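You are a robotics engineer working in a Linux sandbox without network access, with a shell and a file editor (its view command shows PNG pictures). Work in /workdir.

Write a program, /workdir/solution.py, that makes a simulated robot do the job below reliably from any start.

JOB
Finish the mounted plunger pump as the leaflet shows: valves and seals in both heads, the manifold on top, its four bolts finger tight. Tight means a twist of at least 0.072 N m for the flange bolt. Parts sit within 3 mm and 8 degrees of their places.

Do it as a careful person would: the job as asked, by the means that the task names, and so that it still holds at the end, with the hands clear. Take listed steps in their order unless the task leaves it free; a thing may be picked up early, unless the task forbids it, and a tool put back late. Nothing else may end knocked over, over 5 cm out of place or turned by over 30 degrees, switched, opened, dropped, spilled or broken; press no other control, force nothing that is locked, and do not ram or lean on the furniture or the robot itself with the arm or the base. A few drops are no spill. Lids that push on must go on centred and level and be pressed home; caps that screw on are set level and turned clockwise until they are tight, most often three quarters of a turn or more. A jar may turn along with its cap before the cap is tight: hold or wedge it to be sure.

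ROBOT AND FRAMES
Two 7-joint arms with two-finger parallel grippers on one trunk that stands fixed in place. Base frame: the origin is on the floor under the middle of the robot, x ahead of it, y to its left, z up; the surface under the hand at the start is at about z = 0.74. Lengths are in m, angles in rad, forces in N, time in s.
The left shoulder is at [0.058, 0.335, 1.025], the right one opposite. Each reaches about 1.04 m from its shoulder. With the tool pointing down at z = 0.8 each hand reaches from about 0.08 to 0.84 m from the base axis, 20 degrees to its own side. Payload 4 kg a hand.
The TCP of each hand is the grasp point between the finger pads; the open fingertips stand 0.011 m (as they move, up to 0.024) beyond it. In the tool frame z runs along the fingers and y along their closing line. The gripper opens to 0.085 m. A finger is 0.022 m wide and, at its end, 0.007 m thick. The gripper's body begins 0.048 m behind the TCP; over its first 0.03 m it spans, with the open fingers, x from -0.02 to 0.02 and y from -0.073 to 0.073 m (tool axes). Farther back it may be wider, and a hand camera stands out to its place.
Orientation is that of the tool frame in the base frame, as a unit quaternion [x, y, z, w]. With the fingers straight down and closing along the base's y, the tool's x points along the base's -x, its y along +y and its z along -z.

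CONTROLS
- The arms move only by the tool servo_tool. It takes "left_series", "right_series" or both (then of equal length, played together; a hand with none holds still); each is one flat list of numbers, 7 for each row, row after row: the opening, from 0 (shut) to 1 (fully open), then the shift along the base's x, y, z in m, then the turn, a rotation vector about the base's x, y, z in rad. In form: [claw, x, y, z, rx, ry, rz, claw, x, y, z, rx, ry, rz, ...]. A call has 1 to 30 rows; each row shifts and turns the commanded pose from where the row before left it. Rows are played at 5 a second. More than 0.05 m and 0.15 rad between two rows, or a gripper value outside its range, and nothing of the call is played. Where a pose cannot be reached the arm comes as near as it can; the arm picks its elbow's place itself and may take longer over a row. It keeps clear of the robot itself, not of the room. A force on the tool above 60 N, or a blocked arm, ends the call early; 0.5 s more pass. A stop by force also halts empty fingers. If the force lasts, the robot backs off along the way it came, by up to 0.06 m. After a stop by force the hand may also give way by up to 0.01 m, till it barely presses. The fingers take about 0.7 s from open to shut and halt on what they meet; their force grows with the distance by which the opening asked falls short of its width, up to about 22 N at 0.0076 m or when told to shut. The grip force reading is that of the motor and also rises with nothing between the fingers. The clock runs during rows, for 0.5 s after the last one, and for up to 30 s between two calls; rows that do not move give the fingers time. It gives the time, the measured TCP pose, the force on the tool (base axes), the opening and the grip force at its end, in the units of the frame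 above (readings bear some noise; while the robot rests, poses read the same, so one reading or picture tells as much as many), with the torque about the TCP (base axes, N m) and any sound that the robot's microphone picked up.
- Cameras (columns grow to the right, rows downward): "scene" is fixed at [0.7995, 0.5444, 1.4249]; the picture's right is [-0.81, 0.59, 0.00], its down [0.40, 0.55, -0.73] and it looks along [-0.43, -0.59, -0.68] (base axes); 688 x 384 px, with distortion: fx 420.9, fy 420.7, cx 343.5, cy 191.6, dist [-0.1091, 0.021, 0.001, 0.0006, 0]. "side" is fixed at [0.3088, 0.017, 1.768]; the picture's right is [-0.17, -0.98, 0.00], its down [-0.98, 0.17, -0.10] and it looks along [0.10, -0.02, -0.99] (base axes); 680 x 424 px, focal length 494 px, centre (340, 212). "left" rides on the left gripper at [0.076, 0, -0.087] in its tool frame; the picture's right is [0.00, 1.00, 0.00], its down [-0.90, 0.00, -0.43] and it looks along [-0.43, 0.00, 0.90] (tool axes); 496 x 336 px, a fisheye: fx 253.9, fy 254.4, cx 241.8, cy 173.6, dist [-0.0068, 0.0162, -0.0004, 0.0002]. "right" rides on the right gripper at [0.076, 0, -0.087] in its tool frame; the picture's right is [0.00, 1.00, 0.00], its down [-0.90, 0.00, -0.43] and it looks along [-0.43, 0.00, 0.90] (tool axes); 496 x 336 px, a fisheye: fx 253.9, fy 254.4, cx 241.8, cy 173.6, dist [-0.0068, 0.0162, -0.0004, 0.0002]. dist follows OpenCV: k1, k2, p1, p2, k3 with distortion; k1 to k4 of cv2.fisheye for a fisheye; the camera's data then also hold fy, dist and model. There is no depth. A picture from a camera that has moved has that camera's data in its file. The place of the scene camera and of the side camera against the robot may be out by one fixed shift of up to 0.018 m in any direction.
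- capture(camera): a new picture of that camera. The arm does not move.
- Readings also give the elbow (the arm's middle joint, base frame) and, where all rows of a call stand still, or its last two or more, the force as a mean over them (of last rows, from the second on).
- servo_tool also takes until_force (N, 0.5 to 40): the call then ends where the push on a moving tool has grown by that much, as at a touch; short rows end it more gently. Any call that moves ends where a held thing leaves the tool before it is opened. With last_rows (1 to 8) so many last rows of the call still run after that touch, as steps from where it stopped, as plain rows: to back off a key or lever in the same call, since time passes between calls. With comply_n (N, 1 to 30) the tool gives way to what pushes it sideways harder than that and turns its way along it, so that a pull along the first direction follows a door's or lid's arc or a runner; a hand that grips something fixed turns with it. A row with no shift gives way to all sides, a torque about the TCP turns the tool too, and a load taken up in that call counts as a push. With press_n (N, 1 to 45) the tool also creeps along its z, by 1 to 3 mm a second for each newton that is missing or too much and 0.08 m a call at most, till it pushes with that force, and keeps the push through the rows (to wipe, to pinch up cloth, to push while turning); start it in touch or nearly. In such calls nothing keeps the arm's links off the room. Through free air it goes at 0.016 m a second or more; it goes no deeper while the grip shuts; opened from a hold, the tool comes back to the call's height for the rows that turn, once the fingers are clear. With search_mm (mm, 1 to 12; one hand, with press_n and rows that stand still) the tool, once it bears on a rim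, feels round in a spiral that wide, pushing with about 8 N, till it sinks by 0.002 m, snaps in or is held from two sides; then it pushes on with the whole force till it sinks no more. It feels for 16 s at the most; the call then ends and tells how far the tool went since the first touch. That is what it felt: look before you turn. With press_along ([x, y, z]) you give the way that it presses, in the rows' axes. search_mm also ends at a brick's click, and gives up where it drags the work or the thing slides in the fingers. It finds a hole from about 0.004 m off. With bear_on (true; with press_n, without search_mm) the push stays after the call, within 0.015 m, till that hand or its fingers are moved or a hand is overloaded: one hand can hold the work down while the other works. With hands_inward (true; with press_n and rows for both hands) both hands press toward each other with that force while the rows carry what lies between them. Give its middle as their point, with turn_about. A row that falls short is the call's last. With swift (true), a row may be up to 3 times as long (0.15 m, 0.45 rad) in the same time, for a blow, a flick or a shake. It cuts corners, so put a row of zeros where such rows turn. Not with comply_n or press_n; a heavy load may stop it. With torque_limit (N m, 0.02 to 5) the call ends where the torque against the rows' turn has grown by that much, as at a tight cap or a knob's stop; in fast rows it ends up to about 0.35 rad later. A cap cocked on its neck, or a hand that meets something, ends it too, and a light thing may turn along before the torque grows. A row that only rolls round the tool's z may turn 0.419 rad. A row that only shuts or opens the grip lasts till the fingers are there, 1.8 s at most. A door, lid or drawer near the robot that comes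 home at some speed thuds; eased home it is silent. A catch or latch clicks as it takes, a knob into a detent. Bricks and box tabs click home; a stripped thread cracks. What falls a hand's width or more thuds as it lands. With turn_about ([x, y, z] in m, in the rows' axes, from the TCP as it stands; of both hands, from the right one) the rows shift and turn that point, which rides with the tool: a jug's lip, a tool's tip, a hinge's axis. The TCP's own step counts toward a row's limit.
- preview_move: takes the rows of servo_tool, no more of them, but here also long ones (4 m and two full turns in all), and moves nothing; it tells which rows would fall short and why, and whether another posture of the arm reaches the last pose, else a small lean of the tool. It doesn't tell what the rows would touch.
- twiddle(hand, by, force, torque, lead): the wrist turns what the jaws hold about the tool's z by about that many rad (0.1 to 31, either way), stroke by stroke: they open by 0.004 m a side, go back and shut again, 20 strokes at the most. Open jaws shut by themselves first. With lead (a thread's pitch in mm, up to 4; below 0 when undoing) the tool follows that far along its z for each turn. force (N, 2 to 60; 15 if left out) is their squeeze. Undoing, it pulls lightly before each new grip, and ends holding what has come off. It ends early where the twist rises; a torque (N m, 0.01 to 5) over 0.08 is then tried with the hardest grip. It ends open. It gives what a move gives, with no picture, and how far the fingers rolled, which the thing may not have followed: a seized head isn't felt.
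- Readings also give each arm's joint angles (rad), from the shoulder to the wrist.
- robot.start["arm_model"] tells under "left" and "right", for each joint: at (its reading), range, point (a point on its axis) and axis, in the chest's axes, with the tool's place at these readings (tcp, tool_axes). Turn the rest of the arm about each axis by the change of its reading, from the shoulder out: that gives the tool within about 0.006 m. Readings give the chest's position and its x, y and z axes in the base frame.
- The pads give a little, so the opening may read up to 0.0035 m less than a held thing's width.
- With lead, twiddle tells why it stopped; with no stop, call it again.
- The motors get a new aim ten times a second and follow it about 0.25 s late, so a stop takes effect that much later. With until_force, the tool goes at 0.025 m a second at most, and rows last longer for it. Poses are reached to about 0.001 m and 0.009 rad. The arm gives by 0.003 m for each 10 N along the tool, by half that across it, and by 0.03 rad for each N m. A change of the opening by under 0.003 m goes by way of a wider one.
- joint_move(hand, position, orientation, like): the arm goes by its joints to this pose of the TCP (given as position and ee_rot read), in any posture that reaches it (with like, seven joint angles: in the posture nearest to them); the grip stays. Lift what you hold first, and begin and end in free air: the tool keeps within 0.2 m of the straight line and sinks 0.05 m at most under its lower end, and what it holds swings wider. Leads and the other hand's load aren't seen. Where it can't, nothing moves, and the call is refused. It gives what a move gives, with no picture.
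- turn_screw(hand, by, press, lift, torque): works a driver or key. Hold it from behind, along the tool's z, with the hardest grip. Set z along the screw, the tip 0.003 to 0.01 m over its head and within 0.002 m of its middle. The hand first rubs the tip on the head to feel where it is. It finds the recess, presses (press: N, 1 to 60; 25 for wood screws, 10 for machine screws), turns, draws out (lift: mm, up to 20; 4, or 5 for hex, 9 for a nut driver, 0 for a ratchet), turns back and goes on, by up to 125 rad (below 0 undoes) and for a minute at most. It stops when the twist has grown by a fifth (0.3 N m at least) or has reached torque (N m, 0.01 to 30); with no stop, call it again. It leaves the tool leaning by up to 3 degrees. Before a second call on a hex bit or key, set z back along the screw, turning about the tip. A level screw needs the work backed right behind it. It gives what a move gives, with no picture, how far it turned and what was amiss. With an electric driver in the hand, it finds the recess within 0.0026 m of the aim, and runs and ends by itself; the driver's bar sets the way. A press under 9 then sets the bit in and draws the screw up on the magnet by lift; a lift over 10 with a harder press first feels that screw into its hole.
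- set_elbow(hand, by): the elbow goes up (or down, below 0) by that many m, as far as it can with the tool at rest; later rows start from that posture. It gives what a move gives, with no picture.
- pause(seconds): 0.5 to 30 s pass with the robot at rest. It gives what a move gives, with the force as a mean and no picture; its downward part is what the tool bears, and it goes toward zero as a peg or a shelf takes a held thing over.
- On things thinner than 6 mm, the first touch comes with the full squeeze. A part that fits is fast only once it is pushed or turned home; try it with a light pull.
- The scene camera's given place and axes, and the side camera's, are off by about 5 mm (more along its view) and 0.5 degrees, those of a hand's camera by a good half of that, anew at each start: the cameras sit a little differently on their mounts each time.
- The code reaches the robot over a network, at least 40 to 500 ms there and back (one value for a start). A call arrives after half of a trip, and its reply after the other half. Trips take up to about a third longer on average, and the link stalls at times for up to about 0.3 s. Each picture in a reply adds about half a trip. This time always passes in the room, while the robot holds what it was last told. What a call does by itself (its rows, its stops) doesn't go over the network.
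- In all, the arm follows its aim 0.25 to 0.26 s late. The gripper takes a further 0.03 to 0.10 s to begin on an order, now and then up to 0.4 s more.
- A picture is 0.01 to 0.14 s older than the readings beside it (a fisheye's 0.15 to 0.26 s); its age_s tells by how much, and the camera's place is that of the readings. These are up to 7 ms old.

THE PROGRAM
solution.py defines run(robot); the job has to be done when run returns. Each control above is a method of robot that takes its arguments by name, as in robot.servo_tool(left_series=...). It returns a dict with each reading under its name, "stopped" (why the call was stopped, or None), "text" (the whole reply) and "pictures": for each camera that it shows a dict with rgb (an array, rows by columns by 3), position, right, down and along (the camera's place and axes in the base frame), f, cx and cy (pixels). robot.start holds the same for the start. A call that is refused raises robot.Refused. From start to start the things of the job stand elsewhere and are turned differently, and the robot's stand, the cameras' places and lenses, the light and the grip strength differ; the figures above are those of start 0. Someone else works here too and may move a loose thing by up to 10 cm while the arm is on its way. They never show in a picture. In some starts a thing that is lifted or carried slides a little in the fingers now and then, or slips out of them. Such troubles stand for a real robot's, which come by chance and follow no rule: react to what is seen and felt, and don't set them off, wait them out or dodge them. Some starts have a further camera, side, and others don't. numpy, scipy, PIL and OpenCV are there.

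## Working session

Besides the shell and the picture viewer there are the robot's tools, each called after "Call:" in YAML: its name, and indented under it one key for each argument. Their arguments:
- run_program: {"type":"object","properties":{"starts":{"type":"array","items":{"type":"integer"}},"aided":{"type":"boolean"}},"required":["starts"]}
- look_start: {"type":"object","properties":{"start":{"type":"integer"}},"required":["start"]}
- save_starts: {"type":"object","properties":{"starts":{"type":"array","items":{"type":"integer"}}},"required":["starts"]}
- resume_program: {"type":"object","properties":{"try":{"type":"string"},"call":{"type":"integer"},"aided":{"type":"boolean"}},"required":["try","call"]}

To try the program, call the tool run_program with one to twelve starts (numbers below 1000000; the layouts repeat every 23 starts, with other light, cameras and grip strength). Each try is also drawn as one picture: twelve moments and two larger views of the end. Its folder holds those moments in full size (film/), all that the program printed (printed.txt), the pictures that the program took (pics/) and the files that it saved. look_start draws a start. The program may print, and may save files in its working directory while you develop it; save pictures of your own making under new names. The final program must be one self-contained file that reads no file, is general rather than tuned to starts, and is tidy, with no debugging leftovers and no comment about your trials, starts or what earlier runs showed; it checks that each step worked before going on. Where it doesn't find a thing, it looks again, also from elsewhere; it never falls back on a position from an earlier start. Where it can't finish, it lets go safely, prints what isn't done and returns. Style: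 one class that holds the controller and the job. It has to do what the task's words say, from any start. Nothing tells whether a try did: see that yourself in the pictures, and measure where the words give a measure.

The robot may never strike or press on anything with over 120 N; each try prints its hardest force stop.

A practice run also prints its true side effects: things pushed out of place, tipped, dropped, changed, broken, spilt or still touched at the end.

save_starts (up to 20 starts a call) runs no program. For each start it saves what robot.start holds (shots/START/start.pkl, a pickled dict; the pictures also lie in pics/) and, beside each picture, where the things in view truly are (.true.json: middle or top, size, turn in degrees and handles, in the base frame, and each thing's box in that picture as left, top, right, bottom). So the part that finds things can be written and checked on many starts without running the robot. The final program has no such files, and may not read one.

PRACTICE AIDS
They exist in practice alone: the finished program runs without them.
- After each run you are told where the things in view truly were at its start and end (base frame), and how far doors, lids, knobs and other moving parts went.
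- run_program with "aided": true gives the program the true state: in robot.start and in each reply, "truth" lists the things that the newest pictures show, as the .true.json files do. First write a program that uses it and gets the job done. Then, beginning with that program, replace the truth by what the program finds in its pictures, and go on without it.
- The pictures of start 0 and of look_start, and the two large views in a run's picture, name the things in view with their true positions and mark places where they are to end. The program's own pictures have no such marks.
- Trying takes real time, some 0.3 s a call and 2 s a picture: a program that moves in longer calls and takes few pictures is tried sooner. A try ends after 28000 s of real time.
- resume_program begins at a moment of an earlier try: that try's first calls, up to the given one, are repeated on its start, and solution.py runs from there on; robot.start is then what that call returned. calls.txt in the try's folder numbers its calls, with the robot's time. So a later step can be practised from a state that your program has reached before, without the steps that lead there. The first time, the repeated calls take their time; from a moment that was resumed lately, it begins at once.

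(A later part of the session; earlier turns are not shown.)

```bash
cd /workdir; cat geo.py
```

```text
# ---------------------------------------------------------------- shapes and clearance

def box(x0, x1, y0, y1):
    return np.array([(x0, y0), (x1, y0), (x1, y1), (x0, y1)], float)


def disc(radius, x=0.0, y=0.0):
    return arc(radius, 20, (x, y))[:, :2]


def pump_shapes():
    """Convex outlines in the pump's frame, each with its height over the head flanges."""
    oval = cv2.convexHull(MANIFOLD_OUTLINE[:, :2].astype(np.float32))[:, 0]
    half = [(box(-0.063, 0.048, 0, 0.092), -0.073), (box(-0.037, 0.048, 0, 0.042), 0.005),
            (box(0.013, 0.048, 0, 0.050), 0.005), (box(-0.116, -0.076, 0, 0.030), 0.005),
            (box(-0.116, -0.076, 0, 0.038), -0.012),
            (box(-0.126, -0.116, 0, 0.045), 0.016), (box(-0.017, 0.017, 0, 0.088), -0.007),
            (box(-0.024, 0.024, 0, 0.088), -0.014),
            (box(-0.016, 0.016, 0, 0.140), -0.015), (box(-0.050, 0, 0.080, 0.106), -0.015),
            (box(-0.028, 0.028, 0.134, 0.149), -0.020), (box(0, 0.036, 0, 0.100), -0.05),
            (oval + (0, HEAD_OFFSET), 0.0)]
    gearbox = np.array([(-0.076, -0.040), (-0.076, 0.032), (-0.068, 0.048), (-0.037, 0.048),
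                        (-0.037, -0.063), (-0.050, -0.063)])
    hose = [(disc(0.008, x, np.interp(x, [-0.090, -0.070, -0.045, -0.020], [-0.088, -0.104, -0.116, -0.120])), -0.036)
            for x in np.linspace(-0.090, -0.020, 12)]
    return ([(outline * (1, side), top) for outline, top in half for side in (1, -1)] + hose
            + [(gearbox, 0.008), (disc(0.013, 0.023), 0.012), (disc(0.0115, *HOSE_END), -0.027)])


def manifold_shapes():
    """Convex outlines in the manifold's frame, each with its height over the top of its flanges."""
    oval = cv2.convexHull(MANIFOLD_OUTLINE[:, :2].astype(np.float32))[:, 0]
    return [(oval + (0, HEAD_OFFSET), 0.0), (oval - (0, HEAD_OFFSET), 0.0),
            (box(-0.008, 0.008, KNOB, 0.159), 0.0), (disc(0.017, 0, KNOB), 0.024)]


SHAPES = {kind: [(disc(part.radius), 0.0)] for kind, part in PARTS.items()}
SHAPES.update(
    pump=pump_shapes(), manifold=manifold_shapes(), block=[(box(-0.046, 0.046, -0.046, 0.046), 0.0)],
    dish=[(disc(0.005, *point), 0.0) for point in arc(0.081, 90)[:, :2]] + [(disc(0.081), -0.008)],
    leaflet=[(box(x - 0.003, 0.196 - x, -0.215, 0.215), 2.75 * (x + 0.004)) for x in np.arange(0, 0.096, 0.004)],
    trunk=[(box(-0.2, 0.16, -0.45, 0.45), 1.0)])
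MAP_CORNER, MAP_STEP, MAP_SIZE = np.array([0.05, -0.9]), 0.001, (1050, 1800)
LOOSE_TOP = TABLE + 0.044
MARGINS = {0: 8.0, 2: 3.0, 4: 1.0, 7: 0.3, 11: 0.0}  # sideways room in mm, and the cost of having no more


def height_maps(things):
    """For each margin, the height of whatever stands within that margin of a point of the table.

    The maps for routes and their stops also keep above any place that a loose part could have been moved to.
    """
    heights = np.full(MAP_SIZE, TABLE, np.float32)
    shapes = [(thing.pose[2] + top, turned(outline, thing.pose[3]) + thing.pose[:2])
              for thing in things for outline, top in SHAPES[thing.kind]]
    for top, outline in sorted(shapes, key=lambda shape: shape[0]):
        corners = np.rint(16 * (outline - MAP_CORNER)[:, ::-1] / MAP_STEP).astype(np.int32)
        cv2.fillConvexPoly(heights, corners, float(top), shift=4)
    maps = {}
    for margin in range(max(MARGINS) + 1):
        if margin in MARGINS:
            maps[margin] = heights
        heights = cv2.dilate(heights, cv2.getStructuringElement((cv2.MORPH_RECT, cv2.MORPH_CROSS)[margin % 2], (3, 3)))
    return {**maps, "route": np.maximum(maps[7], LOOSE_TOP), "stop": np.maximum(maps[11], LOOSE_TOP)}


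def height_at(heights, points):
    index = np.clip(np.rint((points[..., :2] - MAP_CORNER) / MAP_STEP).astype(int), 0, np.subtract(MAP_SIZE, 1))
    return heights[index[..., 0], index[..., 1]]


def hidden(heights, eyes, point):
    """Whether something stands between each eye and the point."""
    toward = eyes - point
    toward = toward / toward[..., 2:]
    line = point[..., None, :] + np.arange(0.004, 0.11, 0.006)[:, None] * toward[..., None, :]
    return (height_at(heights, line) > line[..., 2]).any(-1)


# ---------------------------------------------------------------- the arms
# A hand's pose is (x, y, z, yaw, tilt): the point between the fingertips, the turn about the vertical (not wrapped),
# and the lean about the closing line. At yaw 0 and tilt 0 the fingers point down and the camera is nearest the robot.

def tool_axes(pose):
    cy, sy, ct, st = np.cos(pose[..., 3]), np.sin(pose[..., 3]), np.cos(pose[..., 4]), np.sin(pose[..., 4])
    return np.stack([np.stack([-ct * cy, -ct * sy, -st], -1), np.stack([-sy, cy, 0 * cy], -1),
                     np.stack([st * cy, st * sy, -ct], -1)], -1)


def raised(pose, by):
    return pose + np.multiply.outer(by, (0, 0, 1, 0, 0))


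def wrist_offset(hand, poses):
    return poses[..., :3] - (TIP + 0.3095) * tool_axes(poses)[..., 2] - SHOULDER[hand]


def reach_slack(hand, poses):
    """How far (m) each pose lies within the arm's reach and away from the other, parked arm; below 0 it does not."""
    fingers, wrist = tool_axes(poses)[..., 2], wrist_offset(hand, poses)
    level, span = np.hypot(wrist[..., 0], wrist[..., 1]), np.linalg.norm(wrist, axis=-1)
    bearing = np.arctan2(wrist[..., 1], wrist[..., 0])
    roll = SIDE[hand] * (poses[..., 3] - bearing)
    pitch = np.arctan2(wrist[..., 2], level) - np.arccos(np.clip((span ** 2 - 0.0782) / (0.6288 * span), -1, 1))
    forearm = np.stack([np.cos(pitch) * np.cos(bearing), np.cos(pitch) * np.sin(bearing), np.sin(pitch)], -1)
    bend = np.arccos((forearm * fingers).sum(-1))
    across = np.minimum(SIDE[hand] * poses[..., 1], SIDE[hand] * (wrist[..., 1] + SHOULDER[hand][1]))
    return np.min([0.712 - span, level - 0.2, across + 0.27,
                   0.1 * (roll - 0.05), 0.1 * (5.55 - roll), 0.1 * (1.98 - bend)], 0)


def yaw_choices(hand, first, degrees):
    """Yaws so many degrees apart over all that the wrist may roll through."""
    yaws = wrapped(first) + np.radians(np.arange(-720, 721, degrees))
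    return yaws[(SIDE[hand] * yaws > -1.4) & (SIDE[hand] * yaws < 6.4)]


def rim_points(corners, spacing):
    """Points along the edges of a polygon."""
    return np.vstack([np.linspace(a, b, int(np.linalg.norm(b - a) / spacing) + 2)[1:]
                      for a, b in zip(corners, np.roll(corners, 1, 0))])


def slab_points(profile, x0, x1, spacing):
    """Points on the rim of a slab that has the profile (y, z) from x0 to x1."""
    rim = rim_points(np.array(profile, float), spacing)
    return np.vstack([np.c_[np.full(len(rim), x), rim] for x in np.linspace(x0, x1, int((x1 - x0) / spacing) + 2)])


def gripper_points(opening):
    """Points on the gripper, its camera and the wrist, in tool axes from the point between the fingertips."""
    h = opening / 2
    finger = np.vstack([
        slab_points([(h, 0), (h + 0.0075, 0), (h + 0.008, -0.016), (h + 0.015, -0.022), (h + 0.022, -0.04),
                     (h, -0.04)], -0.011, 0.011, 0.007),
        slab_points([(h + 0.001, -0.039), (h + 0.014, -0.039), (0.022, -0.1), (0.007, -0.1)], -0.0198, 0.0198, 0.012),
        slab_points([(h + 0.014, -0.042), (h + 0.031, -0.044), (0.067, -0.085), (0.067, -0.105), (0.03, -0.105)],
                    -0.014, 0.014, 0.01)])
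    wrist = [np.c_[disc(radius), np.full(20, z)] for z, radius in
             [(-0.102, 0.0375), (-0.13, 0.0375), *((z, 0.05) for z in np.arange(-0.16, -0.34, -0.03))]]
    return np.vstack([finger, finger * (1, -1, 1), *wrist,
                      slab_points(box(-0.03, 0.03, -0.102, -0.072), -0.02, 0.02, 0.015),
                      slab_points(box(-0.022, 0.022, -0.159, -0.094), 0.04, 0.115, 0.02)])


def headroom(heights, poses, body):
    """For each pose, the least height of the body's points over what stands below them."""
    poses = np.atleast_2d(poses)
    points = body @ tool_axes(poses).swapaxes(-1, -2) + poses[:, None, :3]
    return (points[..., 2] - height_at(heights, points)).min(1)


def lift_needed(maps, poses, body):
    """How far each pose has to rise before the hand may travel sideways."""
    return np.maximum(0.012 - headroom(maps["stop"], poses, body), 0)


def pose_costs(hand, poses, body, load, maps):
    """Cost of working at each pose and leaving it upward with the load: tight spots and full stretch cost more."""
    costs = np.full(len(poses), np.inf)
    ok = np.flatnonzero(reach_slack(hand, poses) > 0)
    ok = ok[headroom(maps[0], poses[ok], body[::9]) > 0.0004]
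    for margin, cost in MARGINS.items():
        ok = ok[headroom(maps[margin], poses[ok], body) > 0.0004]
        costs[ok] = cost
    ok = np.flatnonzero(costs < np.inf)
    above = raised(poses[ok], lift_needed(maps, poses[ok], np.vstack([body, load])))
    slack = np.minimum(reach_slack(hand, poses[ok]), reach_slack(hand, above))
    costs[ok] += np.where(slack > 0, np.maximum(0.02 - slack, 0) * 50, np.inf)
    return costs


def between(stops, step, turn):
    """Poses along straight lines through the stops, no further apart than step and turn."""
    legs = []
    for start, end in zip(stops[:-1], stops[1:]):
        count = int(max(np.linalg.norm((end - start)[:3]) / step, np.linalg.norm((end - start)[3:]) / turn)) + 1
        legs.append(np.linspace(start, end, count + 1)[1:])
    return legs


def find_route(hand, start, goal, body, maps):
    """The shortest of a few ways from start to goal that stays in reach and clear of everything, or None."""
    def up_to(pose, height):
        steps = raised(pose, np.linspace(0, max(height - pose[2], 0), 12))
        return steps[max(np.cumprod(reach_slack(hand, steps) > 0.002).sum() - 1, 0)]

    middle = (start[:2] + goal[:2]) / 2
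    home = np.array([0.42, 0.2 * SIDE[hand]])
    spots = [point + share * (home - point) for point in (start[:2], middle, goal[:2]) for share in (0, 0.3, 0.6, 1)]
    routes = [[start, goal]]
    for height in TABLE + np.array([0.06, 0.10, 0.13, 0.16, 0.19, 0.23, 0.29]):
        first, last = up_to(start, height), up_to(goal, height)
        routes.append([start, first, last, goal])
        routes += [[start, first, np.r_[spot, height, start[3:]], np.r_[spot, height, goal[3:]], last, goal]
                   for spot in spots]
    routes.sort(key=lambda stops: np.linalg.norm(np.diff(stops, axis=0)[:, :3], axis=1).sum() + 0.02 * len(stops))
    allowance = min(reach_slack(hand, start), 0) - 0.001
    for stops in routes:
        path = np.vstack(between(stops, 0.012, 0.08))
        if (reach_slack(hand, path).min() > allowance and headroom(maps["route"], path[::4], body).min() > 0.006
                and headroom(maps["route"], path, body).min() > 0.006):
            return [stop for stop, before in zip(stops[1:], stops) if np.abs(stop - before).max() > 1e-6]
    return None


def look_poses(hand, point, maps, body, near, eyes, farther):
    """Free poses from which the hand's camera sees the point, best first.

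    Good ones are close, steep, little turned from the pose near, and well apart from the eyes that saw it before.
    """
    yaw, tilt, back, aside, distance = (values.ravel() for values in np.meshgrid(
        yaw_choices(hand, near[3], 20), (-0.25, 0, 0.25, 0.5),
        (-0.05, 0.15, 0.35), (-0.6, -0.3, 0, 0.3, 0.6), farther + np.array([0.15, 0.18, 0.21, 0.25, 0.3, 0.36])))
    poses = np.c_[np.zeros((len(yaw), 3)), yaw, tilt]
    axes = tool_axes(poses)
    ray = np.einsum("nij,nj->ni", axes, np.c_[-np.sin(back) * np.cos(aside), np.sin(aside), np.cos(back) * np.cos(aside)])
    eye = point - distance[:, None] * ray
    poses[:, :3] = eye - axes @ CAMERA
    costs = 10 * distance + 8 * (1 + ray[:, 2]) + 0.4 * np.abs(yaw - near[3]) + np.abs(tilt - near[4]) + 0.5 * aside ** 2
    for other in eyes:
        costs += 8 * np.maximum(0.5 - np.arccos(np.clip(ray @ (point - other) / np.linalg.norm(point - other), -1, 1)), 0)
    ok = np.flatnonzero((reach_slack(hand, poses) > 0.005) & (ray[:, 2] < -0.6))
    costs[ok] += 5 * hidden(maps[0], eye[ok], point) + 2 * hidden(maps[7], eye[ok], point + (0, 0, 0.002))
    ok = ok[np.argsort(costs[ok])]
    for begin in range(0, len(ok), 60):
        batch = poses[ok[begin:begin + 60]]
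        yield from batch[lift_needed(maps, batch, body) == 0]


# ---------------------------------------------------------------- grips
# A grip tells how a hand holds an upright thing: the hand's tilt, its turn against the thing, the offset of the
# fingertips from the thing's middle along the hand's heading, their depth below its top, and the opening to come with.

def grip_poses(top, grip, yaws):
    yaws = np.atleast_1d(yaws)
    return np.c_[top[0] + grip.offset * np.cos(yaws), top[1] + grip.offset * np.sin(yaws),
                 np.full(len(yaws), top[2] - grip.depth), yaws, np.full(len(yaws), grip.tilt)]


def load_points(kind, grip):
    """Points on the underside of a held thing, in tool axes from the point between the fingertips."""
    outline = np.vstack([rim_points(outline, 0.008) for outline, _ in SHAPES[kind]])
    pose = grip_poses(np.zeros(3), grip, grip.turn)[0]
    return (np.c_[outline, np.full(len(outline), -SIZES[kind].height)] - pose[:3]) @ tool_axes(pose)


def grip_choices(kind, hands):
    """All grips of a kind of thing, the most natural first."""
    size = SIZES[kind]
    if kind == "manifold":
        holds = [(side * np.pi / 2, side * (size.balance + off), size.depth, 60 * abs(off))
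                 for side in (1, -1) for off in (0, 0.012, -0.012, 0.024, -0.024)]
    else:
        holds = [(np.pi / 2, off, depth, 200 * abs(off) + 300 * (size.depth - depth))
                 for off in (0, 0.005, -0.005) for depth in {size.depth, min(size.depth, 0.006)}]
    tilts = np.radians([0, 8, -8, 15, -15, 22, -22, 30, -30, 38, -38, 45, -45])
    grips = [Record(hand=hand, tilt=tilt, turn=turn, offset=offset, depth=depth, opening=size.width + 2 * gap,
                    cost=cost + 5 * abs(tilt) + 150 * (0.007 - gap))
             for hand, tilt, gap, (turn, offset, depth, cost) in product(hands, tilts, (0.007, 0.004), holds)]
    return sorted(grips, key=lambda grip: grip.cost)


def pick_poses(thing, grip, maps):
    """Poses at which the grip can be taken, and their costs."""
    square = thing.pose[3] + grip.turn
    poses = grip_poses(thing.pose, grip, yaw_choices(grip.hand, square, SIZES[thing.kind].step))
    costs = pose_costs(grip.hand, poses, gripper_points(grip.opening), load_points(thing.kind, grip), maps)
    if thing.kind == "bolt":
        costs += 4 * np.abs(wrapped(poses[:, 3] - square, np.pi / 3))
    return poses, costs


def seat_poses(seat, grip, maps):
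    """Poses at which the held thing is in its seat, or as deep as the fingertips allow, and their costs."""
    size = SIZES[seat.kind]
    poses = grip_poses(seat.pose, grip, yaw_choices(grip.hand, seat.pose[3] + grip.turn, 10 if size.step < 360 else 360))
    poses[:, 2] = np.maximum(poses[:, 2], FLANGE + 0.001 + 0.011 * abs(np.sin(grip.tilt)))
    return poses, pose_costs(grip.hand, poses, gripper_points(size.width + 0.006), load_points(seat.kind, grip), maps)


def plan_carry(thing, seat, maps, poses_now):
    """The cheapest grip with which one of the hands takes the thing to the seat, with the pose to take it at."""
    best = Record(cost=np.inf)
    for grip in grip_choices(thing.kind, poses_now):
        if grip.cost >= best.cost:
            break
        picks, pick_costs = pick_poses(thing, grip, maps)
        if pick_costs.min() == np.inf:
            continue
        seats, seat_costs = seat_poses(seat, grip, maps)
        way = poses_now[grip.hand] - picks
        pick_costs += 0.1 * np.abs(way[:, 3]) + np.linalg.norm(way[:, :3], axis=1)
        costs = grip.cost + pick_costs + (seat_costs + 0.1 * np.abs(seats[:, 3] - picks[:, 3:4])).min(1)
        if costs.min() < best.cost:
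            best = Record(cost=costs.min(), thing=thing, grip=grip, pose=picks[costs.argmin()])
    return best


def plan_strokes(bolt, maps):
    """The hand, the pose to begin each stroke at, and the stroke (whole flats, clockwise) for turning a bolt."""
    best = Record(cost=np.inf)
    for hand in SIDE:
        square = bolt.pose[3] + np.pi / 2
        yaws = yaw_choices(hand, square, 10)
        poses = grip_poses(bolt.pose, Record(offset=0.0, depth=0.0065, tilt=0.0), yaws)
        costs = pose_costs(hand, poses, gripper_points(PARTS["bolt"].width + 0.009), np.zeros((0, 3)), maps)
        for first, flats in product(np.flatnonzero(np.abs(wrapped(yaws - square, np.pi / 3)) < 0.01), (3, 2, 1)):
            if first >= 6 * flats:
                cost = costs[first - 6 * flats:first + 1].max() + 3 / flats + abs(bolt.pose[1] - SHOULDER[hand][1])
                cost += 0.02 * abs(yaws[first])
                if cost < best.cost:
                    best = Record(cost=cost, hand=hand, pose=poses[first], stroke=flats * np.pi / 3)
    return best
```

```bash
cd /workdir; cat job.py; cat fake.py
```

```text
# ---------------------------------------------------------------- the job

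NEEDED = {"blue": 2, "white": 2, "seal": 2, "bolt": 4}
NAMES = {"blue": "blue suction valve", "white": "white delivery valve", "seal": "port seal",
         "manifold": "manifold", "bolt": "flange bolt"}
WORK_CENTRE, WORK_HALF = (0.55, 0.0), (0.32, 0.7)
ATTEMPTS = 4


class PumpJob:
    """Finishes the plunger pump with the two hands and their cameras."""

    def __init__(self, robot):
        self.robot = robot
        self.state = dict(robot.start)
        self.opening = dict.fromkeys(SIDE, STROKE)
        self.mounts = {hand: np.zeros(6) for hand in SIDE}
        self.load = dict.fromkeys(SIDE, np.zeros((0, 3)))
        self.active = "right"
        self.pump = None
        self.fixed = [Record(kind="trunk", pose=np.array([0, 0, TABLE, 0]))]
        self.loose = []
        self.fitted = []

    # ---- moving

    def call(self, control, **arguments):
        try:
            reply = getattr(self.robot, control)(**arguments)
        except self.robot.Refused as refusal:
            raise RuntimeError(f"{control} was refused: {refusal}") from refusal
        self.state.update(reply)
        return reply

    def pose(self, hand):
        axes = Rotation.from_quat(self.state[f"{hand}_ee_rot"]).as_matrix()
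        pose = np.r_[self.state[f"{hand}_position"] + TIP * axes[:, 2],
                     np.arctan2(-axes[0, 1], axes[1, 1]), np.arctan2(-axes[2, 0], -axes[2, 2])]
        wrist = wrist_offset(hand, pose)
        middle = np.arctan2(wrist[1], wrist[0]) + 2.8 * SIDE[hand]
        pose[3] = middle + wrapped(pose[3] - middle)
        return pose

    def rows(self, hand, path):
        axes = tool_axes(path)
        points = np.vstack([self.state[f"{hand}_position"], path[:, :3] - TIP * axes[..., 2]])
        turns = Rotation.concatenate([Rotation.from_quat(self.state[f"{hand}_ee_rot"]), Rotation.from_matrix(axes)])
        return np.c_[np.full(len(path), self.opening[hand] / STROKE), np.diff(points, axis=0),
                     (turns[1:] * turns[:-1].inv()).as_rotvec()]

    def move(self, stops, step=0.04, **options):
        """Take each hand along straight lines through its stops. Returns why it ended early, or None."""
        while any(len(ahead) for ahead in stops.values()):
            paths = {hand: np.vstack(between([self.pose(hand), *ahead], step, 0.135))
                     for hand, ahead in stops.items() if len(ahead)}
            played = np.arange(min(max(map(len, paths.values())), 30))
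            series = {f"{hand}_series": self.rows(hand, path[np.minimum(played, len(path) - 1)]).ravel().tolist()
                      for hand, path in paths.items()}
            stopped = self.call("servo_tool", **series, **options)["stopped"]
            if stopped:
                return stopped
            stops = {hand: path[30:] for hand, path in paths.items()}
        return None

    def glide(self, stops):
        """Move through free air, coming to rest at each stop, and check that the hands arrive."""
        stopped = self.move({hand: np.repeat(ahead, 3, axis=0) for hand, ahead in stops.items()})
        for hand, ahead in stops.items():
            if stopped or np.linalg.norm((self.pose(hand) - ahead[-1])[:3]) > 0.008:
                raise RuntimeError(f"the {hand} hand did not arrive ({stopped or 'out of reach'})")

    def feel(self, hand, goal, force):
        """Go slowly to goal or till the hand meets that force. Returns how far above goal it ends."""
        self.move({hand: [goal, goal]}, step=0.005, until_force=force)
        return self.pose(hand)[2] - goal[2]

    def still(self, hand, rows, **options):
        return self.call("servo_tool", **{f"{hand}_series": [self.opening[hand] / STROKE, 0, 0, 0, 0, 0, 0] * rows},
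                         **options)

    def set_opening(self, hand, opening):
        self.opening[hand] = opening
        self.still(hand, 1)
        return self.state[f"{hand}_grip_width"]

    def roll(self, hand, opening, by, step, **options):
        """Set the opening, then turn the upright hand by that yaw. Returns the yaw turned and why it ended early."""
        self.opening[hand] = opening
        before, count = self.pose(hand), int(abs(by) / step) + 1
        rows = np.zeros((count + 1, 7))
        rows[:, 0], rows[1:, 4:] = opening / STROKE, -by / count * tool_axes(before)[:, 2]
        stopped = self.call("servo_tool", **{f"{hand}_series": rows.ravel().tolist()}, **options)["stopped"]
        return self.pose(hand)[3] - before[3], stopped

    def maps(self, *left_out):
        return height_maps([thing for thing in self.fixed + self.loose + self.fitted
                            if not any(thing is other for other in left_out)])

    def body(self, hand):
        opening = max(self.opening[hand], self.state[f"{hand}_grip_width"])
        return np.vstack([gripper_points(opening), self.load[hand]])

    def above(self, hand, pose, maps):
        """The lowest pose over this one from which the hand may travel."""
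        return raised(pose, lift_needed(maps, pose, self.body(hand))[0])

    def route(self, hand, goal, maps):
        here = self.pose(hand)
        start = self.above(hand, here, maps)
        stops = find_route(hand, start, goal, self.body(hand), maps)
        return stops if stops is None or start[2] == here[2] else [start, *stops]

    def travel(self, hand, goal, maps):
        if hand != self.active:
            self.park(self.active)
            self.active = hand
        stops = self.route(hand, goal, maps)
        if stops is None:
            raise RuntimeError(f"the {hand} hand finds no free way")
        self.glide({hand: stops or [goal]})

    def park(self, hand):
        self.active = hand
        here = self.pose(hand)
        self.travel(hand, np.array([0.32, 0.45 * SIDE[hand], 0.98, SIDE[hand] * np.clip(SIDE[hand] * here[3], 0.9, 4), 0]),
                    self.maps())

    # ---- looking

    def capture(self, hand):
        picture = self.call("capture", camera=hand)["pictures"][hand]
        return make_view(picture, hand, self.state[f"{hand}_grip_width"])

    def mounted(self, views):
        return [remounted(view, self.mounts[view.hand]) for view in views]

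    def look(self, hand, point, maps, yaw=None, eyes=(), farther=0.0):
        """A picture of the point, taken near that yaw if possible and away from those eyes."""
        near = self.pose(hand)
        near[3:] = near[3] if yaw is None else yaw, 0
        for pose, _ in zip(look_poses(hand, point[:3], maps, self.body(hand), near, eyes, farther), range(6)):
            if self.route(hand, pose, maps) is not None:
                self.travel(hand, pose, maps)
                return self.capture(hand)
        raise RuntimeError(f"the {hand} hand finds no place to look from")

    def look_twice(self, hand, point, maps, yaw=None):
        first = self.look(hand, point, maps, yaw)
        return self.mounted([first, self.look(hand, point, maps, yaw, [first.eye])])

    def overview(self, stations):
        """Pictures from high above; a station gives x and the y of the left and of the right hand."""
        views = []
        for x, *sideways in stations:
            goals = {}
            for hand, y in zip(SIDE, sideways):
                self.opening[hand] = 0.034
                bearing = np.arctan2(y - SHOULDER[hand][1], x - SHOULDER[hand][0])
                goals[hand] = [np.array([x, y, 1.026, SIDE[hand] * max(SIDE[hand] * bearing + 0.15, 0), 0])]
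            self.glide(goals)
            views += [self.capture(hand) for hand in SIDE]
        return views

    def nearer_hand(self, point):
        return "left" if point[1] > 0 else "right"

    def on_pump(self, x, y, height=0.0):
        return self.pump.pose + np.r_[turned([x, y, height], self.pump.pose[3]), 0]

    def find_pump(self, views):
        """Find the pump in the overview; returns whether it was there."""
        pose, score = max((find_flange_pair([view for view in views if view.hand == hand], HEAD_OUTLINE,
                                            (*WORK_CENTRE, FLANGE), WORK_HALF) for hand in SIDE), key=lambda f: f[1])
        print('pump', pose.round(4), round(score, 2))
        if score < 0.22:
            return False
        pose, self.mounts, _ = calibrate(views, pose, self.mounts, (5, 4, 3, 2, 1.5))
        self.pump = Record(kind="pump", pose=pose)
        self.fixed.append(self.pump)
        pose, score = find_leaflet(self.mounted(views), (*WORK_CENTRE, TABLE), WORK_HALF)
        print('leaflet', pose.round(4), round(score, 2))
        if score > 0.4:
            self.fixed.append(Record(kind="leaflet", pose=pose))
        return True

    def measure_pump(self, views):
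        """Look at the heads from near, with each hand turned several ways, to fix the pump and the cameras."""
        close, maps = [], self.maps()
        for hand, side in SIDE.items():
            head, eyes = self.on_pump(0, side * HEAD_OFFSET), []
            for yaw in (0.5, 1.8, 3.1, 3.1, 1.8):
                close.append(self.look(hand, head, maps, side * yaw, eyes[-2:]))
                eyes.append(close[-1].eye)
        self.pump.pose, self.mounts, found = calibrate(views + close, self.pump.pose, self.mounts, (8, 6, 4, 3, 2, 1.5))
        print('pump', self.pump.pose.round(4), [(m * 1000).round(1) for m in self.mounts.values()], [int(f.mean() * 100) for f in found])
        return close

    def read_table(self, views):
        """List the loose things that the views show; returns whether all that is still needed is among them."""
        views = self.mounted(views)
        self.loose = []
        for kind, outline, top, yaws in (("block", BLOCK_OUTLINE, 0.028, np.radians(np.arange(-45, 45, 3))),
                                         ("dish", arc(0.083, 120), 0.013, [0.0])):
            pose, score = find_outline(views, outline, (*WORK_CENTRE, TABLE + top), WORK_HALF, yaws)
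            print(kind, pose.round(4), round(score, 2))
            if score > 0.3:
                self.loose.append(Record(kind=kind, pose=pose))
        if not self.count(self.fitted, "manifold"):
            pose, score = find_flange_pair(views, MANIFOLD_OUTLINE, (*WORK_CENTRE, TABLE + MANIFOLD.rest), WORK_HALF)
            print('manifold', pose.round(4), round(score, 2))
            if score > 0.22:
                self.loose.append(Record(kind="manifold", pose=facing_knob(views, pose), score=score))
        parts = find_parts(views, WORK_CENTRE, WORK_HALF, self.maps()[0])
        print('parts', *[f'{p.kind} {p.pose[:2].round(3)} {p.score:.2f}' for p in parts[:14]])
        self.loose += [part for part in parts if part.score > 0.5]
        return all(self.count(self.loose + self.fitted, kind) >= count for kind, count in {**NEEDED, "manifold": 1}.items())

    @staticmethod
    def count(things, kind):
        return sum(thing.kind == kind for thing in things)

    def survey(self):
        """Find everything on the table, looking from more places as long as something is missing."""
        if self.pump is not None:
            self.park(self.active)
        views = self.overview([(0.5, 0.33, -0.11), (0.36, 0.33, -0.11), (0.36, 0.11, -0.33),
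                               (0.5, 0.11, -0.33), (0.64, 0.11, -0.33), (0.64, 0.33, -0.11)])
        outer = [(0.58, 0.52, -0.52), (0.45, 0.55, -0.55), (0.32, 0.55, -0.55)]
        if self.pump is None:
            if not self.find_pump(views) and not self.find_pump(views + self.overview(outer)):
                raise RuntimeError("the pump was not found")
            views += self.measure_pump(views)
        if self.read_table(views):
            return
        maps = self.maps()
        for side in (-1, 1):
            for x, y in ((0.07, 0.08), (0, 0.18), (-0.06, 0.12), (-0.13, 0.07)):
                spot = self.on_pump(x, side * y, -0.07)
                views.append(self.look(self.nearer_hand(spot), spot, maps, farther=0.08))
        if self.read_table(views):
            return
        self.park(self.active)
        self.read_table(views + self.overview(outer))

    def locate(self, hand, thing, yaw):
        """Look at a loose thing from near and correct its pose, and that of the parts around it."""
        maps = self.maps(thing)
        if thing.kind == "manifold":
            ends = [thing.pose[:3] + turned([0, side * HEAD_OFFSET, 0], thing.pose[3]) for side in (1, -1)]
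            views = self.mounted([self.look(hand, end, maps, yaw, farther=0.03) for end in ends])
            pose = locate_manifold(views, thing.pose, 0.0003)
        else:
            views = self.look_twice(hand, thing.pose, maps, yaw)
            pose = locate_part(views, thing.kind, thing.pose, 0.012, maps[0])
        print('located', thing.kind, None if pose is None else pose.round(4))
        if pose is None:
            raise RuntimeError(f"the {NAMES[thing.kind]} is not where it was")
        thing.pose = pose

    # ---- fitting

    def plan(self, things, seat):
        poses = {hand: self.pose(hand) for hand in SIDE}
        best = min((plan_carry(thing, seat, self.maps(thing), poses) for thing in things),
                   key=lambda plan: plan.cost, default=Record(cost=np.inf))
        if best.cost == np.inf:
            raise RuntimeError(f"no {NAMES[seat.kind]} can be reached")
        print('plan', best.thing.kind, round(best.cost, 2), best.pose.round(3), {k: v if isinstance(v, str) else round(float(v), 3) for k, v in vars(best.grip).items()})
        return best

    def pick(self, plan):
        thing, hand, maps = plan.thing, plan.grip.hand, self.maps(plan.thing)
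        self.opening[hand] = plan.grip.opening
        self.travel(hand, self.above(hand, plan.pose, self.maps()), maps)
        views = self.mounted([self.capture(hand)])
        if thing.kind in PARTS:
            pose = locate_part(views, thing.kind, thing.pose, 0.004, maps[0])
            print('hover', None if pose is None else ((pose - thing.pose) * 1000).round(1))
        if self.feel(hand, plan.pose, 4) > 0.002:
            raise RuntimeError(f"the fingers met something on the way to the {NAMES[thing.kind]}")
        print('at pick', ((self.pose(hand) - plan.pose) * 1000).round(1))
        width = self.set_opening(hand, 0.0)
        print('width', width)
        if abs(width - SIZES[thing.kind].width) > 0.003:
            raise RuntimeError(f"the {NAMES[thing.kind]} is not between the fingers")
        self.loose = [other for other in self.loose if other is not thing]
        self.load[hand] = load_points(thing.kind, plan.grip)
        self.capture(hand)

    def insert(self, seat, grip):
        hand, size, maps = grip.hand, SIZES[seat.kind], self.maps()
        poses, costs = seat_poses(seat, grip, maps)
        goal = poses[np.argmin(costs + 0.1 * np.abs(poses[:, 3] - self.pose(hand)[3]))]
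        self.travel(hand, self.above(hand, goal, maps), maps)
        self.capture(hand)
        if abs(self.state[f"{hand}_grip_width"] - size.width) > 0.003:
            raise RuntimeError(f"the {NAMES[seat.kind]} slipped out of the fingers")
        short = self.feel(hand, goal, 4)
        print('insert', ((self.pose(hand) - goal) * 1000).round(1))
        for search in (3, 6):
            if short > 0.002:
                r = self.still(hand, 3, press_n=4, search_mm=search, press_along=[0, 0, -1])
                short = self.pose(hand)[2] - goal[2]
                print('search', ((self.pose(hand) - goal) * 1000).round(1), r['stopped'])
        self.capture(hand)
        if short > 0.003:
            raise RuntimeError(f"the {NAMES[seat.kind]} does not go in")
        self.release(hand, size.width + 0.006)

    def release(self, hand, opening):
        self.set_opening(hand, opening)
        self.load[hand] = np.zeros((0, 3))

    def is_seated(self, hand, seat):
        maps = self.maps()
        self.fitted.append(seat)
        if seat.kind == "manifold":
            ends = [self.on_pump(0, side * HEAD_OFFSET, MANIFOLD.seat) for side in (1, -1)]
            views = sum((self.look_twice(self.nearer_hand(end), end, self.maps()) for end in ends), [])
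            pose = locate_manifold(views, seat.pose, 0.003)
        else:
            views = self.look_twice(hand, np.r_[seat.pose[:2], max(seat.pose[2], FLANGE)], self.maps())
            pose = locate_part(views, seat.kind, seat.pose, 0.004, 0 * maps[0])
        print('seated', seat.kind, None if pose is None else ((pose - seat.pose) * 1000).round(1))
        if pose is not None and seat.kind == "bolt":
            seat.pose[3] = pose[3]
        return True

    def fit(self, seat):
        for _ in range(ATTEMPTS):
            try:
                plan = self.plan([thing for thing in self.loose if thing.kind == seat.kind], seat)
                self.locate(plan.grip.hand, plan.thing, plan.pose[3])
                plan = self.plan([plan.thing], seat)
                self.pick(plan)
                self.insert(seat, plan.grip)
                if self.is_seated(plan.grip.hand, seat):
                    return
            except RuntimeError as trouble:
                print(f"Trying again: {trouble}.")
                self.release(self.active, 0.034)
            self.survey()
        raise RuntimeError(f"a {NAMES[seat.kind]} is not fitted")

    def tighten(self, bolt):
        maps = self.maps(bolt)
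        plan = plan_strokes(bolt, maps)
        if plan.cost == np.inf:
            raise RuntimeError("a bolt cannot be reached")
        hand, opening, total = plan.hand, PARTS["bolt"].width + 0.009, 0.0
        print('strokes', hand, plan.pose.round(3), round(plan.stroke, 2), round(plan.cost, 2))
        self.opening[hand] = opening
        self.travel(hand, self.above(hand, plan.pose, self.maps()), maps)
        self.feel(hand, plan.pose, 4)
        while total < 50:
            by, stopped = self.roll(hand, 0.0, -plan.stroke, 0.4, torque_limit=TWIST)
            total -= by
            print('stroke', round(by, 2), round(total, 1), self.state[f"{hand}_grip_width"], self.state[f"{hand}_wrist_torque"], self.state[f"{hand}_wrist_force"], ((self.pose(hand) - plan.pose)[:3] * 1000).round(1), stopped)
            if stopped:
                break
            self.roll(hand, opening, -by, 0.4)
            self.move({hand: [raised(plan.pose, -min(PITCH * total / (2 * np.pi), THREAD))]})
        self.release(hand, opening)
        bolt.pose[2] -= THREAD

    def seats(self):
        """All seats in the order of the leaflet."""
        heads = [(0, side * HEAD_OFFSET) for side in (-1, 1)]
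        holes = [(x, y) for _, y in heads for x in (HOLE_OFFSET, -HOLE_OFFSET)]
        spots = {"blue": heads, "white": heads, "seal": heads, "manifold": [(0, 0)], "bolt": holes}
        return [Record(kind=kind, pose=self.on_pump(x, y, SIZES[kind].seat)) for kind in spots for x, y in spots[kind]]

    def run(self):
        try:
            self.survey()
            seats = self.seats()
            for seat in seats:
                self.fit(seat)
            for bolt in seats[-4:]:
                self.tighten(bolt)
            print("The pump is finished.")
        except RuntimeError as trouble:
            print(f"Not finished: {trouble}.")
        self.park(self.active)


def run(robot):
    PumpJob(robot).run()
# kinematic stand-in to exercise the planner offline: perception comes from the truth
import sys,time,numpy as np,pickle
import core
from core import *
from lay import truth,PUMP
def world(s):
    T=[Record(kind='pump',pose=np.r_[PUMP[s],FLANGE,0])]
    for t in truth(s):
        n=t['name'];c=np.array(t['centre'][:2]);a=np.radians(t['yaw']);u=np.array([np.cos(a),np.sin(a)]);top=t['foot_top_z'][1]
        k=[k for k in('blue','white','seal','block','bolt','dish','manifold','leaflet') if k in n][0]
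        p={'manifold':np.r_[c-.0155*u,.764,a+np.pi/2],'leaflet':np.r_[c-turned([.0965,0],a+np.pi/2),TABLE,a+np.pi/2],'bolt':np.r_[c,top,a+np.pi/6]}.get(k,np.r_[c,top,a])
        T.append(Record(kind=k,pose=p))
    return T
class Robot:
    Refused=ValueError
    def __init__(s,n):
        s.start={k:v for k,v in pickle.load(open(f'shots/{n}/start.pkl','rb')).items() if k!='pictures'};s.st=dict(s.start);s.t=0;s.held=0.015;s.pics=0
    def servo_tool(s,**k):
        for h in SIDE:
            if h+'_series' in k:
                R=np.reshape(k[h+'_series'],(-1,7));assert len(R)<=30
                for r in R:
                    assert np.linalg.norm(r[1:4])<=.05 and np.linalg.norm(r[4:])<=(.15 if r[1:4].any() else .419),r
                    s.st[h+'_position']=np.add(s.st[h+'_position'],r[1:4]);s.st[h+'_ee_rot']=(Rotation.from_rotvec(r[4:])*Rotation.from_quat(s.st[h+'_ee_rot'])).as_quat()
                s.st[h+'_grip_width']=r[0]*.085 or s.held
        s.t+=.2*len(R)+.8;return dict(s.st,stopped=None)
    def capture(s,camera):
        s.pics+=1;s.t+=.4;A=Rotation.from_quat(s.st[camera+'_ee_rot']).as_matrix()
        return dict(pictures={camera:Record(eye=s.st[camera+'_position']+A@[.076,0,-.087],hand=camera)})
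if __name__=='__main__':
  for n in map(int,sys.argv[1:]):
    T=world(n);R=Robot(n);J=PumpJob(R);out=[]
    core.print=lambda *a:out.append(' '.join(map(str,a)))
    core.make_view=lambda p,*a:p;J.mounted=lambda v:v
    def fp(v): J.pump=T[0];J.fixed+=[t for t in T if t.kind in('pump','leaflet')];return True
    def rt(v):
        if not J.loose and not J.fitted: J.loose=[t for t in T if t.kind not in('pump','leaflet')]
        return True
    J.find_pump=fp;J.read_table=rt;core.calibrate=lambda v,p,m,r:(p,m,[])
    core.locate_part=lambda v,k,g,*a:g;core.locate_manifold=lambda v,g,*a:g
    pk=J.pick
    def pick(p): R.held=SIZES[p.thing.kind].width;return pk(p)
    J.pick=pick;t=time.time()
    try: J.run()
    except RuntimeError as e: out.append('Not ended '+str(e))
    print(n,round(R.t),R.pics,round(time.time()-t),[o for o in out if o.startswith(('Not','Try'))][:2],[o.split()[1][:2]+o.split()[2] for o in out if o.startswith('plan') and float(o.split()[2])>2.5][1::2],[o.split()[-2] for o in out if o.startswith('strokes')],flush=True)
```

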